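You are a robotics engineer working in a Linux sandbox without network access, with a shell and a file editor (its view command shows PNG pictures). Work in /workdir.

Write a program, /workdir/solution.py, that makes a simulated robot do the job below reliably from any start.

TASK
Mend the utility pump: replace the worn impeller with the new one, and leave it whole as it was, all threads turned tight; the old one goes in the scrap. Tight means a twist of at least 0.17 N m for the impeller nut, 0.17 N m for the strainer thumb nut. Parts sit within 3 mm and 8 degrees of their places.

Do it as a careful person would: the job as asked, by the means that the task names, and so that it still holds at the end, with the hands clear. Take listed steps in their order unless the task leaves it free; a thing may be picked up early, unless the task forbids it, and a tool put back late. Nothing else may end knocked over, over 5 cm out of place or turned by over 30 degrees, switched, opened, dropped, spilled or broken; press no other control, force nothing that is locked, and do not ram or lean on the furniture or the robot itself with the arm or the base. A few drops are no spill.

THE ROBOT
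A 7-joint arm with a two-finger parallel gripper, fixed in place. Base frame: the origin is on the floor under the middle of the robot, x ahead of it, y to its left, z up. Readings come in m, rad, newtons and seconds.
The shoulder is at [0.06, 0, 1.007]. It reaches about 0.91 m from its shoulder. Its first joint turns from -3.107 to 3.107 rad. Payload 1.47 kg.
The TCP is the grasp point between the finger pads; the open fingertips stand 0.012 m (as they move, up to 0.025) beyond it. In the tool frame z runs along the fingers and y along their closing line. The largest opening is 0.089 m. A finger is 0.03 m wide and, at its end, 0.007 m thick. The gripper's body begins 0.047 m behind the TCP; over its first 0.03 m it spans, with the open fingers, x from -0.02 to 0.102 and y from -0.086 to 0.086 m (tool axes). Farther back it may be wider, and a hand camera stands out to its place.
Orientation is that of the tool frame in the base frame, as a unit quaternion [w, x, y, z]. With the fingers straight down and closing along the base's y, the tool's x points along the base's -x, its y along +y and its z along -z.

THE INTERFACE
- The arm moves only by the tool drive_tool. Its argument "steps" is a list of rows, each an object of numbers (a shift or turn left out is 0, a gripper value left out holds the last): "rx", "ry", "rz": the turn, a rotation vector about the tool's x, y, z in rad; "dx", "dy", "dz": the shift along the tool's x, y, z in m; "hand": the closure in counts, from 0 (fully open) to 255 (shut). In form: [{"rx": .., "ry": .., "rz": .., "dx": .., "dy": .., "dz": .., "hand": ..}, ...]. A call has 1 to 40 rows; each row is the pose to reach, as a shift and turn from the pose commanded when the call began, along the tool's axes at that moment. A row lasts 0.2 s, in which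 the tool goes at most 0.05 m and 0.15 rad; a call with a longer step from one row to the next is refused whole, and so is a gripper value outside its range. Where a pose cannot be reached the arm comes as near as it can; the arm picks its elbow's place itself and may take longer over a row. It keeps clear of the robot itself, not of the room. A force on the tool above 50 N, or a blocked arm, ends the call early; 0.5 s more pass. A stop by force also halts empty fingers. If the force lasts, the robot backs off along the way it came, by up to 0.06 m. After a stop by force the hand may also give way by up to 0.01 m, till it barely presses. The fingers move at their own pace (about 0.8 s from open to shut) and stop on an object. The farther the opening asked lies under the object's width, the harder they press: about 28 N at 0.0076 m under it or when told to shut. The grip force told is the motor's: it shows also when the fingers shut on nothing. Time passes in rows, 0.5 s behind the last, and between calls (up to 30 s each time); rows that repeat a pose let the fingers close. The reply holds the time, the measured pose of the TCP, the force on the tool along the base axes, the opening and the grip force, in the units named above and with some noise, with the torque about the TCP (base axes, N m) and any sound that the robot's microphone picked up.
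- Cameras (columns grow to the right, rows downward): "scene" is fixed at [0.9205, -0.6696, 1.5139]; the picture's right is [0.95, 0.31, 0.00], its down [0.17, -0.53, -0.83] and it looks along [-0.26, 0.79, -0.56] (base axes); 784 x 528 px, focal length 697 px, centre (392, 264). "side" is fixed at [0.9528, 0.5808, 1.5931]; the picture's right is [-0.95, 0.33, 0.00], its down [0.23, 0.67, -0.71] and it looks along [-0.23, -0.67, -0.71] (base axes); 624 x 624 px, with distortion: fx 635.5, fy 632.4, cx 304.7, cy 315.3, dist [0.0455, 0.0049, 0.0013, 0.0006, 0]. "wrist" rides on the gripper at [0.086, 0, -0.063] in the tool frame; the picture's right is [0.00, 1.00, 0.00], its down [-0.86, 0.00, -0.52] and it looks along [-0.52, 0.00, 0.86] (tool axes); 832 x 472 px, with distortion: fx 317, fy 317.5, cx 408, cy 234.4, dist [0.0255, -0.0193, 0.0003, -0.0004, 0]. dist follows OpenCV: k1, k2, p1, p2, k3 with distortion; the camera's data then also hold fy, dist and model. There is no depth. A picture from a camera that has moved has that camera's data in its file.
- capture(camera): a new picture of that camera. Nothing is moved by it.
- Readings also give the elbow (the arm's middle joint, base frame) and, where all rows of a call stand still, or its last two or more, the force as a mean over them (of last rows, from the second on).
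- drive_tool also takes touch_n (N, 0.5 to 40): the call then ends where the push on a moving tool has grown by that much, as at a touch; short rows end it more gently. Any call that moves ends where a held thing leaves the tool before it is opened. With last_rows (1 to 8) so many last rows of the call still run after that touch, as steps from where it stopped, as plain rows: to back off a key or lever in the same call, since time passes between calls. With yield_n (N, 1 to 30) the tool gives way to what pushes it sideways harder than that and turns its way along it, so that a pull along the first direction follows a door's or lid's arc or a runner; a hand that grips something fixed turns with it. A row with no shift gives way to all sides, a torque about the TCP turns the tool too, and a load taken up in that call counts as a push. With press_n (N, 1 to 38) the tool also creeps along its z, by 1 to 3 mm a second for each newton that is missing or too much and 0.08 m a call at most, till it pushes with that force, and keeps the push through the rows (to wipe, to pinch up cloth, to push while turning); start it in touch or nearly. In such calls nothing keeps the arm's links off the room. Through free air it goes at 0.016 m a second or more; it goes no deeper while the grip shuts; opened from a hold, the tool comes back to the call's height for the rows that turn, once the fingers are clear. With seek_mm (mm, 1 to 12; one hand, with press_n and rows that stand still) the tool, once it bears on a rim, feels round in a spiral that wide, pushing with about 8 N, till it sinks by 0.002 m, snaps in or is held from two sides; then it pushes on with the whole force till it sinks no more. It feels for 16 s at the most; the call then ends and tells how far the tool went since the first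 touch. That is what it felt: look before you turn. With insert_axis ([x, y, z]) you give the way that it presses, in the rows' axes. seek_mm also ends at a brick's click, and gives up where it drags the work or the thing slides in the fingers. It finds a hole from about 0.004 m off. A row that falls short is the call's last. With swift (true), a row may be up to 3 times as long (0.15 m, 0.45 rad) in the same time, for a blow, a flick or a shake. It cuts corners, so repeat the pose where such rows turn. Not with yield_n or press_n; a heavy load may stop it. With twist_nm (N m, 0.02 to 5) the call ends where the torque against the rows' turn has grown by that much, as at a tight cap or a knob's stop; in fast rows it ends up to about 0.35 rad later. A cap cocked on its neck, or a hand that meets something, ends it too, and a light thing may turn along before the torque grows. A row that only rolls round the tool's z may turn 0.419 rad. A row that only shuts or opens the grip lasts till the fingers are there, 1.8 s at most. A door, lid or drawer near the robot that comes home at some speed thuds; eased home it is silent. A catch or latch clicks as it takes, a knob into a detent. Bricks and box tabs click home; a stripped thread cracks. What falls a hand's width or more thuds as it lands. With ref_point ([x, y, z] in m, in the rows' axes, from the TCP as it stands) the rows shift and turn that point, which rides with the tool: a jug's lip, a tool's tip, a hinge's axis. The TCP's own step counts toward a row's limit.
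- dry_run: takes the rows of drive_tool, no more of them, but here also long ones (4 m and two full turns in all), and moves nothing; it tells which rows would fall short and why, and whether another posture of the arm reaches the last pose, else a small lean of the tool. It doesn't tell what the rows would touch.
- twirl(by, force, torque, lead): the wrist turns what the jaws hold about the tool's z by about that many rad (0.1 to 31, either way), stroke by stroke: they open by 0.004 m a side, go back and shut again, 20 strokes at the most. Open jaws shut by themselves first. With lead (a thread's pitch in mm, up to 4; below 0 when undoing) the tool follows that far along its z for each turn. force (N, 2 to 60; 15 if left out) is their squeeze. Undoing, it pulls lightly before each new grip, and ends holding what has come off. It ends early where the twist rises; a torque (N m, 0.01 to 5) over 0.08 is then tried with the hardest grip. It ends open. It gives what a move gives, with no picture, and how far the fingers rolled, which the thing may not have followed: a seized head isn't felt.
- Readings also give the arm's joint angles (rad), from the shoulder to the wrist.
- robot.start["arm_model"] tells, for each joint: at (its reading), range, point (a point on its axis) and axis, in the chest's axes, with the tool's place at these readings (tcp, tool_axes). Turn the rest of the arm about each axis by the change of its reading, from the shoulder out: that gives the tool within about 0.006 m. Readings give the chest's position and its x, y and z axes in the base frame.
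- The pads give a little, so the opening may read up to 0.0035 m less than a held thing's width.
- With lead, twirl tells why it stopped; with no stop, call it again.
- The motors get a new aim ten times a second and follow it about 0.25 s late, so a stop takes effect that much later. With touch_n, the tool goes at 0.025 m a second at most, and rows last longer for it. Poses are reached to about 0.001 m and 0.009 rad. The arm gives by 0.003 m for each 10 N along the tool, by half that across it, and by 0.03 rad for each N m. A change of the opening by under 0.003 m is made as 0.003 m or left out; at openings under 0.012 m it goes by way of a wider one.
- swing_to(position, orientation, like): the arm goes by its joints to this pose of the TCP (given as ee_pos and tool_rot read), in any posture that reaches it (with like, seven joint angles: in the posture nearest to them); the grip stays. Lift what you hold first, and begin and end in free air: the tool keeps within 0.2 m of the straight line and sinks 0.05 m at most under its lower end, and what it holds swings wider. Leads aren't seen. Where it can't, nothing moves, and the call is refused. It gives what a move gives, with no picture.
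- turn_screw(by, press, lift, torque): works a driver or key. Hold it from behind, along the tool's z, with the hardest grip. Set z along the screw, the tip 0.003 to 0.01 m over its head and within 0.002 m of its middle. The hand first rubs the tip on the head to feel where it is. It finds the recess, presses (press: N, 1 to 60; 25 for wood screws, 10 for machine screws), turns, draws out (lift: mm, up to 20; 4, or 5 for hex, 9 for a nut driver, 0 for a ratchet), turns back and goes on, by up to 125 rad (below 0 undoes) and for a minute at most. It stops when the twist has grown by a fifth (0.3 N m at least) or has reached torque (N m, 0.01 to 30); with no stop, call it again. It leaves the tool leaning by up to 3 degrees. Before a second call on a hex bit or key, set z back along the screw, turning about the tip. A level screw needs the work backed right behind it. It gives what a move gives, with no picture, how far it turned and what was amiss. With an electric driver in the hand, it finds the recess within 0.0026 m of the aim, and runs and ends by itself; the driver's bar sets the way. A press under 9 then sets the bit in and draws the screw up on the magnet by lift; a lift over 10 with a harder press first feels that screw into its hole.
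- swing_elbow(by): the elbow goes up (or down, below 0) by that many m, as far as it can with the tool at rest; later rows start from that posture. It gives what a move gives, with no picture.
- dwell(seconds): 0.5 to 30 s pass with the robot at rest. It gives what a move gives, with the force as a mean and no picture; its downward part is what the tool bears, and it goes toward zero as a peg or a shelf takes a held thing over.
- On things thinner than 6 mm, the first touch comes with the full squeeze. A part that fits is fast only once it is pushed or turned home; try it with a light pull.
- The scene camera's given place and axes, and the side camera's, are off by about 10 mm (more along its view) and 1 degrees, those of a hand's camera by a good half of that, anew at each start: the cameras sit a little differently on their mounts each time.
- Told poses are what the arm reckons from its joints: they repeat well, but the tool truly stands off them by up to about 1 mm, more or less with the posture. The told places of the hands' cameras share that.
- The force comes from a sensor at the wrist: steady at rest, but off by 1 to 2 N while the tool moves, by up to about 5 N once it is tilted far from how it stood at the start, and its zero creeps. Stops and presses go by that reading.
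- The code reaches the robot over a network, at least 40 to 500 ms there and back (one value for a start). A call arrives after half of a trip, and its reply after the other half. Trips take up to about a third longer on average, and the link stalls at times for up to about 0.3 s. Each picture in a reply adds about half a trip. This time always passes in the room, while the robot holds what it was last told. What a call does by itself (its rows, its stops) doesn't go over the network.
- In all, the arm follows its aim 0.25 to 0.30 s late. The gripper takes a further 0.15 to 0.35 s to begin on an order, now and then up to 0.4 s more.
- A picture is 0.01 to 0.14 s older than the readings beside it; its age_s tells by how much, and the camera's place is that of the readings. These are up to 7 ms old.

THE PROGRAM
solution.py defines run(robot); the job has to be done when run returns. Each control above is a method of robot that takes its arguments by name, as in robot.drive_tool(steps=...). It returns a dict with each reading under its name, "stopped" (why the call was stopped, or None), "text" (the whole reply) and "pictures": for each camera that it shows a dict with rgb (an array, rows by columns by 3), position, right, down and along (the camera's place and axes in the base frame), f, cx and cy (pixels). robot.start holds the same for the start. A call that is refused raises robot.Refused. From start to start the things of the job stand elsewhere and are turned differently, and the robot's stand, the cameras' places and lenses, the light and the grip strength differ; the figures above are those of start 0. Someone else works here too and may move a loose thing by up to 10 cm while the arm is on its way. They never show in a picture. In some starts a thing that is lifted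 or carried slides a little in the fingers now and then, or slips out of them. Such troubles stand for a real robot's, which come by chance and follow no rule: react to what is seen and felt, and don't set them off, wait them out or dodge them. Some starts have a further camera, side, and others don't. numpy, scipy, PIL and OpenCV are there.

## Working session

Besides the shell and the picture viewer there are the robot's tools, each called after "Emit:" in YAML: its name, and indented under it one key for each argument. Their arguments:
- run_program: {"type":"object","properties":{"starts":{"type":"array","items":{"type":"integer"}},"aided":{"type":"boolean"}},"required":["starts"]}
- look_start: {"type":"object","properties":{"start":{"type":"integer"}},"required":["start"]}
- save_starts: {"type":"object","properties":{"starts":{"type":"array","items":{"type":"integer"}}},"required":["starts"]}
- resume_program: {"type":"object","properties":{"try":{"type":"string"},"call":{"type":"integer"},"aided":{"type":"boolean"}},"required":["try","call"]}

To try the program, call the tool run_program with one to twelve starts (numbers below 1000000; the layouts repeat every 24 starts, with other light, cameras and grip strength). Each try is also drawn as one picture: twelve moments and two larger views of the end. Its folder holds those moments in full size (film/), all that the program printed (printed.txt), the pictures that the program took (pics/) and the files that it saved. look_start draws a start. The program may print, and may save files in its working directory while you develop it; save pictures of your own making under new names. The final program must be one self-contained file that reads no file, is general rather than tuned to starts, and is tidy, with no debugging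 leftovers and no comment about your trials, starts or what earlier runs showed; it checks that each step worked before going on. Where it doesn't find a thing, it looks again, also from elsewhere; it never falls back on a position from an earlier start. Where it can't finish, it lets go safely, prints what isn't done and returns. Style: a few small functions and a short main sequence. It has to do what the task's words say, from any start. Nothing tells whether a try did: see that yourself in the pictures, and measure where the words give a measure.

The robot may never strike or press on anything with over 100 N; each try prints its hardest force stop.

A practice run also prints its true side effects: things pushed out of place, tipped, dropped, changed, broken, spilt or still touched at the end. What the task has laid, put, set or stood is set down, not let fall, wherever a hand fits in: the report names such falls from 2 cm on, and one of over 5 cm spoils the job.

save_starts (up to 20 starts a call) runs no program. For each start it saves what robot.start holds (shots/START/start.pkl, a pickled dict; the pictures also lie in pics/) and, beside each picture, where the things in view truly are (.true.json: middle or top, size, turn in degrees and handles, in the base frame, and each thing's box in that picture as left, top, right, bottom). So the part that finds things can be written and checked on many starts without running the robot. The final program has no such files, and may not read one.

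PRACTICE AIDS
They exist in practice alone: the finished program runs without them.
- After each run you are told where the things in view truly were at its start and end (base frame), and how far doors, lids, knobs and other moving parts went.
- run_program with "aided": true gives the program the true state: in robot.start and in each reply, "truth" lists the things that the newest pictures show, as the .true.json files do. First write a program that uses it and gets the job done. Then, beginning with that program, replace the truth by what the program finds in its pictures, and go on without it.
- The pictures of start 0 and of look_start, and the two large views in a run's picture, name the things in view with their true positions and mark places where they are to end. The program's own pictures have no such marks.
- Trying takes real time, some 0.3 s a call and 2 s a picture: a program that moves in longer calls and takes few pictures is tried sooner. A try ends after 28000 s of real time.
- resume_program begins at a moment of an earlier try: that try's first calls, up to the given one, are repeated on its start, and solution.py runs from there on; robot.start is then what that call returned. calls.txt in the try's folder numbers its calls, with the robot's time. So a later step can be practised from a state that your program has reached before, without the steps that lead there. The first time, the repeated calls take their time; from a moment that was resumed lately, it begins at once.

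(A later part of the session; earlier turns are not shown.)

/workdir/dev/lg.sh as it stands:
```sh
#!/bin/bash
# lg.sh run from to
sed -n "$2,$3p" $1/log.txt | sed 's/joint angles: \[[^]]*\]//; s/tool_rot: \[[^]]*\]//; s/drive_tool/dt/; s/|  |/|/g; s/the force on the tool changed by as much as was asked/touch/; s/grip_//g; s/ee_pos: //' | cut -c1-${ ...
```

View /workdir/runs/012_start1/film.png

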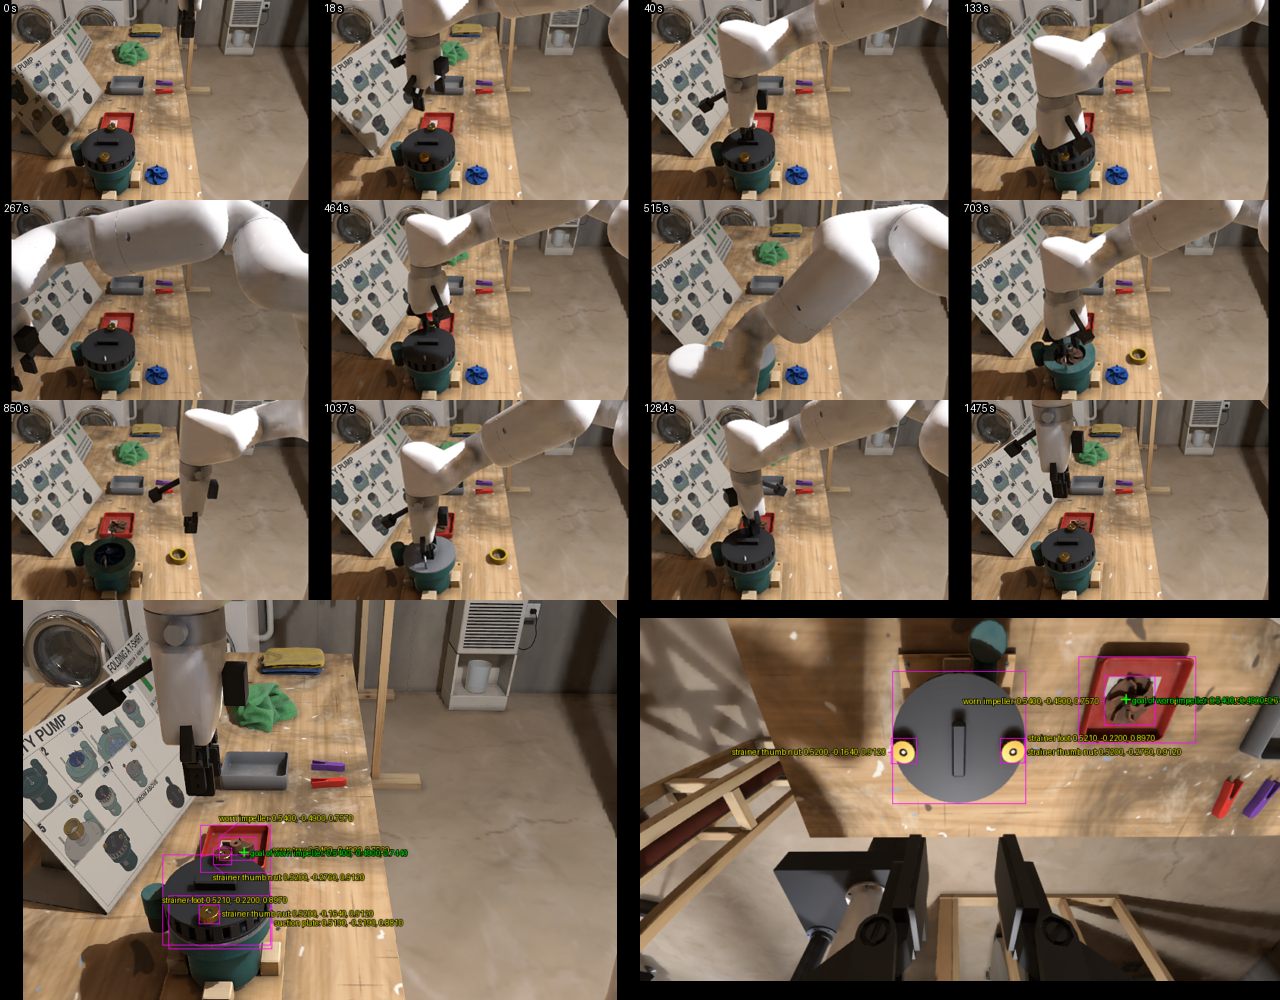

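```bash
cd /workdir; ls runs/012_start1 | head -80 | tr '\n' ' '; dev/lg.sh runs/012_start1 1 100 260 | sed 's/torque: \[[^]]*\] |//'
```

```text
calls.txt film film.png log.txt meta.pkl p001.png p002.png p005.png p007.png p009.png p011.png p013.png p015.png p017.png p019.png p027.png p029.png p031.png p033.png p047.png p061.png p075.png p079.png p081.png p090.png p103.png p116.png p131.png p139.png p145.png p148.png p151.png p155.png p157.png p162.png p169.png p173.png p175.png p180.png p191.png p195.png p197.png p202.png p209.png p213.png p215.png p220.png p228.png p232.png p234.png p239.png p246.png p250.png p252.png p257.png p268.png p272.png p274.png p279.png p289.png pics printed.txt solution.py 1 capture [] spot_pump {'camera': 'scene'} :: 
2 capture [] spot_pump {'camera': 'side'} :: 
3 swing_to [] swing<spot_pump {'position': [0.53, -0.21, 1.1099999999999999]} :: t: 3.9 | [0.5306, -0.2094, 1.1099] | force: [0.1, 0.0, 0.2] |  width: 0.0887 | force: 0.0 | 
4 dt [] drive<move<search<spot_pump  :: t: 4.7 | [0.5295, -0.2103, 1.1097] | force: [0.0, -0.2, 0.0] |  width: 0.0887 | force: 0.1 | 
5 capture [] look<search<spot_pump {'camera': 'wrist'} :: 
6 dt [] drive<move<circle_pump<calibrate  :: t: 10.9 | [0.5171, -0.2234, 1.0067] | force: [0.0, -0.1, -0.1] |  width: 0.0887 | force: 0.0 | 
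7 capture [] look<circle_pump<calibrate {'camera': 'wrist'} :: 
8 dt [] drive<move<circle_pump<calibrate  :: t: 14.3 | [0.5184, -0.2231, 0.9755] | force: [0.2, 0.2, 0.1] |  width: 0.0887 | force: 0.2 | 
9 capture [] look<circle_pump<calibrate {'camera': 'wrist'} :: 
10 dt [] drive<move<circle_pump<calibrate  :: t: 17.9 | [0.5178, -0.2929, 1.0073] | force: [0.1, 0.1, 0.2] |  width: 0.0887 | force: 0.0 | 
11 capture [] look<circle_pump<calibrate {'camera': 'wrist'} :: 
12 dt [] drive<move<circle_pump<calibrate  :: t: 19.8 | [0.5169, -0.2235, 0.9712] | force: [0.3, -0.5, 0.4] |  width: 0.0887 | force: 0.1 | 
13 capture [] look<circle_pump<calibrate {'camera': 'wrist'} :: 
14 dt [] drive<move<circle_pump<calibrate  :: t: 22.7 | [0.517, -0.1524, 1.006] | force: [0.3, 0.0, 0.0] |  width: 0.0887 | force: 0.2 | 
15 capture [] look<circle_pump<calibrate {'camera': 'wrist'} :: 
16 dt [] drive<move<circle_pump<calibrate  :: t: 26.9 | [0.5171, -0.2223, 0.9761] | force: [0.3, 0.0, -0.1] |  width: 0.0887 | force: 0.0 | 
17 capture [] look<circle_pump<calibrate {'camera': 'wrist'} :: 
18 dt [] drive<move<circle_pump<calibrate  :: t: 30.4 | [0.5174, -0.2234, 1.0065] | force: [0.2, 0.1, -0.1] |  width: 0.0887 | force: 0.1 | 
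19 capture [] look<circle_pump<calibrate {'camera': 'wrist'} :: 
20 dt [] drive<move<feel_height<calibrate  :: t: 34.9 | [0.5174, -0.2226, 0.9826] | force: [0.3, 0.0, 0.0] |  width: 0.0887 | force: 0.1 | 
21 dt [] set_fingers<feel_height<calibrate  :: t: 36.7 | [0.5175, -0.2225, 0.983] | force: [0.5, 0.2, 0.1] |  width: 0.0136 | force: 0.0 | 
22 dt [] set_fingers<feel_height<calibrate  :: t: 37.9 | [0.5175, -0.2225, 0.983] | force: [0.6, 0.1, 0.2] |  width: 0.0 | force: 23.1 | 
23 dt [] drive<feel<feel_height<calibrate {'touch_n': 3.5} :: t: 40.5 | [0.5179, -0.2224, 0.9448] | force: [0.0, 0.3, 1.1] |  width: 0.0 | force: 22.8 | stopped in row 2: touch
24 dt [] drive<move<rise<feel_height  :: t: 41.5 | [0.5175, -0.222, 0.9688] | force: [0.2, -0.1, 0.0] |  width: 0.0 | force: 22.6 | 
25 dt [] set_fingers<survey  :: t: 43.5 | [0.5177, -0.2222, 0.9687] | force: [0.3, -0.1, -0.1] |  width: 0.0876 | force: 0.1 | 
26 dt [] drive<move<survey  :: t: 45.3 | [0.5675, -0.0296, 1.0684] | force: [0.3, -0.5, 0.0] |  width: 0.0876 | force: 0.1 | 
27 capture [] look<survey {'camera': 'wrist'} :: 
28 dt [] drive<move<survey  :: t: 47.9 | [0.3901, -0.2998, 1.0692] | force: [0.4, 0.0, 0.2] |  width: 0.0876 | force: 0.0 | 
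29 capture [] look<survey {'camera': 'wrist'} :: 
30 dt [new impeller] drive<move<search<locate  :: t: 49.6 | [0.3989, -0.3714, 0.9695] | force: [0.5, -0.3, 0.1] |  width: 0.0876 | force: 0.0 | 
31 capture [new impeller] look<search<locate<survey {'camera': 'wrist'} :: 
32 dt [] drive<move<search<locate_tray  :: t: 52.3 | [0.4894, -0.4194, 0.9987] | force: [0.3, 0.1, 0.0] |  width: 0.0876 | force: 0.0 | 
33 capture [] look<search<locate_tray<survey {'camera': 'wrist'} :: 
34 dt [left thumb nut] drive<move<reach_for<handle  :: t: 55.8 | [0.5199, -0.1649, 0.9683] | force: [0.5, 0.1, -0.3] |  width: 0.0876 | force: 0.0 | 
35 dt [left thumb nut] set_fingers<reach_for<handle  :: t: 58.0 | [0.52, -0.1639, 0.9678] | force: [0.3, 0.0, 0.3] |  width: 0.04 | force: 0.1 | 
36 dt [left thumb nut] drive<move<reach_for<handle  :: t: 59.0 | [0.5188, -0.1643, 0.9561] | force: [0.4, 0.1, 0.1] |  width: 0.04 | force: 0.0 | 
37 dt [left thumb nut] drive<feel<reach_for<handle {'touch_n': 3.5} :: t: 60.7 | [0.519, -0.164, 0.9302] | force: [0.4, 0.1, 0.0] |  width: 0.04 | force: 0.0 | 
38 twirl [left thumb nut] twirl<lift<handle {'by': -31, 'lead': -1.0, 'force': 30} :: t: 133.3 | [0.5193, -0.1641, 0.9323] | force: [0.4, -0.1, 0.0] |  width: 0.0339 | force: 0.1 | fingers rolled: -14.853 | strokes: 7
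39 twirl [left thumb nut] twirl<lift<handle {'by': -31, 'lead': -1.0, 'force': 30} :: t: 207.1 | [0.5192, -0.1637, 0.9349] | force: [0.2, 0.2, -0.1] |  width: 0.0339 | force: 0.1 | fingers rolled: -15.708 | strokes: 6
40 twirl [left thumb nut] twirl<lift<handle {'by': -31, 'lead': -1.0, 'force': 30} :: t: 251.8 | [0.5192, -0.1643, 0.9419] | force: [0.0, 0.0, -0.6] |  width: 0.022 | force: 28.1 | fingers rolled: -9.425 | strokes: 4 | stopped: it ha
41 dt [left thumb nut] drive<move<rise<lift  :: t: 252.8 | [0.5193, -0.1644, 0.9655] | force: [0.2, 0.2, -0.7] |  width: 0.022 | force: 27.7 | 
42 dt [left thumb nut] drive<move<set_down<park  :: t: 257.6 | [0.6689, -0.0644, 0.9662] | force: [0.2, -0.1, -0.4] |  width: 0.022 | force: 28.7 | 
43 dt [left thumb nut] drive<move<set_down<park  :: t: 259.0 | [0.6689, -0.0647, 0.8217] | force: [0.3, 0.0, -0.4] |  width: 0.022 | force: 28.0 | 
44 dt [left thumb nut] drive<feel<set_down<park {'touch_n': 3.5} :: t: 262.2 | [0.6677, -0.0643, 0.7653] | force: [-0.3, -0.1, 0.3] |  width: 0.022 | force: 28.2 | stopped in row 2: touch
45 dt [left thumb nut] set_fingers<set_down<park<handle  :: t: 263.4 | [0.6678, -0.0643, 0.7653] | force: [0.4, -0.2, -0.2] |  width: 0.0391 | force: 0.0 | 
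46 dt [left thumb nut] drive<move<rise<set_down  :: t: 264.9 | [0.6673, -0.0643, 0.8357] | force: [-0.2, -0.2, -0.7] |  width: 0.0391 | force: 0.0 | 
47 capture [left thumb nut] look<set_down<park<handle {'camera': 'wrist'} :: 
48 dt [left thumb nut] drive<move<rise<set_down  :: t: 267.1 | [0.6675, -0.0646, 0.9688] | force: [0.1, 0.2, -0.6] |  width: 0.0391 | force: 0.0 | 
49 dt [right thumb nut] drive<move<reach_for<handle  :: t: 269.2 | [0.5199, -0.2747, 0.9694] | force: [0.3, 0.0, -0.5] |  width: 0.0391 | force: 0.1 | 
50 dt [right thumb nut] drive<move<reach_for<handle  :: t: 270.0 | [0.5193, -0.2766, 0.9559] | force: [0.0, 0.2, -0.1] |  width: 0.0391 | force: 0.0 | 
51 dt [right thumb nut] drive<feel<reach_for<handle {'touch_n': 3.5} :: t: 271.6 | [0.5192, -0.2756, 0.9304] | force: [0.3, 0.0, -0.1] |  width: 0.0391 | force: 0.1 | 
52 twirl [right thumb nut] twirl<lift<handle {'by': -31, 'lead': -1.0, 'force': 30} :: t: 344.0 | [0.5194, -0.2757, 0.932] | force: [0.4, -0.1, -0.2] |  width: 0.0339 | force: 0.1 | fingers rolled: -14.678 | strokes: 7
53 twirl [right thumb nut] twirl<lift<handle {'by': -31, 'lead': -1.0, 'force': 30} :: t: 418.6 | [0.5194, -0.2763, 0.9352] | force: [0.5, -0.1, 0.1] |  width: 0.0331 | force: 0.2 | fingers rolled: -15.708 | strokes: 6
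54 twirl [right thumb nut] twirl<lift<handle {'by': -31, 'lead': -1.0, 'force': 30} :: t: 464.4 | [0.5185, -0.2762, 0.9418] | force: [-0.3, 0.1, 0.0] |  width: 0.022 | force: 27.8 | fingers rolled: -9.425 | strokes: 4 | stopped: it
55 dt [right thumb nut] drive<move<rise<lift  :: t: 465.4 | [0.5183, -0.2761, 0.9652] | force: [-0.5, -0.3, -0.4] |  width: 0.022 | force: 27.5 | 
56 dt [right thumb nut] drive<move<set_down<park  :: t: 469.1 | [0.6691, 0.0556, 0.9635] | force: [-0.4, -0.3, 0.0] |  width: 0.022 | force: 27.9 | 
57 dt [right thumb nut] drive<move<set_down<park  :: t: 470.7 | [0.6689, 0.0556, 0.8215] | force: [-0.4, -0.2, -0.4] |  width: 0.022 | force: 27.8 | 
58 dt [right thumb nut] drive<feel<set_down<park {'touch_n': 3.5} :: t: 473.9 | [0.6696, 0.0555, 0.7655] | force: [0.4, 0.0, 0.5] |  width: 0.022 | force: 27.7 | stopped in row 2: touch
59 dt [right thumb nut] set_fingers<set_down<park<handle  :: t: 475.2 | [0.6696, 0.0556, 0.7654] | force: [-0.2, 0.0, 0.3] |  width: 0.0391 | force: 0.0 | 
60 dt [right thumb nut] drive<move<rise<set_down  :: t: 476.6 | [0.6687, 0.0559, 0.8365] | force: [-0.3, 0.1, -0.2] |  width: 0.0391 | force: 0.0 | 
61 capture [right thumb nut] look<set_down<park<handle {'camera': 'wrist'} :: 
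62 dt [right thumb nut] drive<move<rise<set_down  :: t: 478.9 | [0.6684, 0.0558, 0.9676] | force: [-0.1, 0.0, -0.2] |  width: 0.0391 | force: 0.0 | 
63 dt [strainer foot] drive<move<reach_for<handle  :: t: 481.1 | [0.5205, -0.2197, 0.9681] | force: [0.1, -0.1, 0.0] |  width: 0.0391 | force: 0.1 | 
64 dt [strainer foot] set_fingers<reach_for<handle  :: t: 482.1 | [0.5199, -0.2204, 0.968] | force: [-0.3, -0.3, 0.1] |  width: 0.0313 | force: 0.1 | 
65 dt [strainer foot] drive<move<reach_for<handle  :: t: 482.9 | [0.5193, -0.2195, 0.9559] | force: [0.0, -0.1, 0.1] |  width: 0.0313 | force: 0.2 | 
66 dt [strainer foot] drive<feel<reach_for<handle {'touch_n': 3.5} :: t: 484.6 | [0.5192, -0.2208, 0.9308] | force: [0.0, -0.1, 0.2] |  width: 0.0313 | force: 0.0 | 
67 dt [strainer foot] set_fingers<lift<handle  :: t: 485.8 | [0.5193, -0.2197, 0.9309] | force: [0.0, 0.0, 0.4] |  width: 0.0139 | force: 27.8 | 
68 dt [strainer foot] drive<move<rise<lift  :: t: 487.2 | [0.5186, -0.2198, 0.9969] | force: [0.0, -0.3, -1.2] |  width: 0.0139 | force: 28.4 | 
69 dt [strainer foot] drive<move<set_down<park  :: t: 489.1 | [0.5687, -0.0045, 0.9962] | force: [0.0, -0.2, -0.8] |  width: 0.0139 | force: 27.8 | 
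70 dt [strainer foot] drive<move<set_down<park  :: t: 490.8 | [0.5689, -0.0055, 0.8524] | force: [0.0, -0.2, 0.2] |  width: 0.0 | force: 21.4 | heard: thud | stopped in row 4: the held thing left the tool; the commanded pose is now t
71 dt [strainer foot] set_fingers<handle  :: t: 492.0 | [0.5689, -0.0055, 0.8524] | force: [0.1, -0.2, 0.4] |  width: 0.0319 | force: 0.0 | 
72 dt [strainer foot] drive<move<rise<handle  :: t: 493.8 | [0.5688, -0.0054, 0.969] | force: [-0.2, 0.0, 0.1] |  width: 0.0319 | force: 0.0 | 
73 dt [strainer foot] set_fingers<handle  :: t: 495.5 | [0.5689, -0.0054, 0.9688] | force: [-0.2, 0.2, 0.3] |  width: 0.0873 | force: 0.1 | 
74 dt [strainer foot] drive<move<search<locate  :: t: 496.3 | [0.5689, -0.0055, 0.9688] | force: [0.0, 0.2, 0.0] |  width: 0.0873 | force: 0.1 | 
75 capture [strainer foot] look<search<locate<handle {'camera': 'wrist'} :: 
76 dt [strainer foot] drive<move<reach_for<handle  :: t: 497.6 | [0.5755, -0.0044, 0.9688] | force: [0.1, 0.2, 0.1] |  width: 0.0873 | force: 0.0 | 
77 dt [strainer foot] set_fingers<reach_for<handle  :: t: 499.2 | [0.5761, -0.0042, 0.9686] | force: [-0.1, -0.1, 0.1] |  width: 0.0316 | force: 0.0 | 
78 dt [strainer foot] drive<move<reach_for<handle  :: t: 500.5 | [0.5754, -0.0049, 0.8667] | force: [0.2, -0.2, -0.1] |  width: 0.0316 | force: 0.0 | 
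79 capture [strainer foot] look<reach_for<handle {'camera': 'wrist'} :: 
80 dt [strainer foot] drive<move<reach_for<handle  :: t: 502.0 | [0.5757, -0.0055, 0.8223] | force: [-0.1, -0.1, 0.3] |  width: 0.0316 | force: 0.1 | 
81 capture [strainer foot] look<reach_for<handle {'camera': 'wrist'} :: 
82 dt [strainer foot] drive<feel<reach_for<handle {'touch_n': 3.5} :: t: 504.1 | [0.5761, -0.004, 0.7968] | force: [0.2, -0.1, 0.1] |  width: 0.0316 | force: 0.0 | 
83 dt [strainer foot] set_fingers<lift<handle  :: t: 505.5 | [0.5761, -0.0042, 0.7966] | force: [-0.1, -0.1, 0.3] |  width: 0.0139 | force: 27.7 | 
84 dt [strainer foot] drive<move<rise<lift  :: t: 508.4 | [0.5759, -0.0039, 0.9971] | force: [0.3, 0.0, -1.1] |  width: 0.0139 | force: 27.8 | 
85 dt [strainer foot] drive<move<set_down<park  :: t: 509.2 | [0.5687, -0.004, 0.9959] | force: [0.1, 0.0, -1.0] |  width: 0.0139 | force: 28.4 | 
86 dt [strainer foot] drive<move<set_down<park  :: t: 510.6 | [0.5692, -0.0047, 0.8526] | force: [-0.1, -0.2, -1.1] |  width: 0.0139 | force: 28.0 | 
87 dt [strainer foot] drive<feel<set_down<park {'touch_n': 3.5} :: t: 513.8 | [0.5688, -0.0045, 0.7965] | force: [0.0, 0.3, 0.6] |  width: 0.0139 | force: 27.5 | stopped in row 2: touch
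88 dt [strainer foot] set_fingers<set_down<park<handle  :: t: 515.3 | [0.5689, -0.0046, 0.7965] | force: [0.1, -0.1, 0.4] |  width: 0.0313 | force: 0.1 | 
89 dt [strainer foot] drive<move<rise<set_down  :: t: 516.7 | [0.5682, -0.0047, 0.8668] | force: [0.0, -0.2, 0.1] |  width: 0.0313 | force: 0.0 | 
90 capture [strainer foot] look<set_down<park<handle {'camera': 'wrist'} :: 
91 dt [strainer foot] drive<move<rise<set_down  :: t: 519.0 | [0.5693, -0.0043, 0.9689] | force: [0.3, -0.1, 0.0] |  width: 0.0313 | force: 0.0 | 
92 dt [filter sleeve] drive<move<reach_for<handle  :: t: 520.8 | [0.5185, -0.2197, 0.9681] | force: [0.0, 0.3, 0.1] |  width: 0.0313 | force: 0.1 | 
93 dt [filter sleeve] set_fingers<reach_for<handle  :: t: 522.4 | [0.5186, -0.2196, 0.9678] | force: [0.0, 0.2, 0.3] |  width: 0.0739 | force: 0.0 | 
94 dt [filter sleeve] drive<move<reach_for<handle  :: t: 523.5 | [0.5196, -0.2197, 0.9243] | force: [0.4, -0.1, 0.3] |  width: 0.0739 | force: 0.1 | 
95 dt [filter sleeve] drive<feel<reach_for<handle {'touch_n': 3.5} :: t: 525.1 | [0.5191, -0.2196, 0.8978] | force: [0.0, -0.4, 0.2] |  width: 0.0739 | force: 0.1 | 
96 dt [filter sleeve] set_fingers<lift<handle  :: t: 527.1 | [0.519, -0.2201, 0.8986] | force: [0.1, 0.1, 0.5] |  width: 0.0568 | force: 16.6 | 
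97 dt [filter sleeve] drive<move<rise<lift  :: t: 528.5 | [0.5193, -0.2204, 0.9649] | force: [0.3, 0.0, -0.2] |  width: 0.0568 | force: 17.0 | 
98 dt [filter sleeve] drive<move<set_down<park  :: t: 530.3 | [0.3193, -0.3302, 0.9638] | force: [0.4, 0.1, -0.1] |  width: 0.0568 | force: 16.9 | 
99 dt [filter sleeve] drive<move<set_down<park  :: t: 531.8 | [0.3195, -0.3311, 0.8212] | force: [0.2, -0.2, 0.4] |  width: 0.0568 | force: 16.5 | 
100 dt [filter sleeve] drive<feel<set_down<park {'touch_n': 3.5} :: t: 535.0 | [0.3194, -0.3299, 0.7645] | force: [0.2, 0.0, 0.7] |  width: 0.0568 | force: 16.4 | stopped in row 2: touch
```

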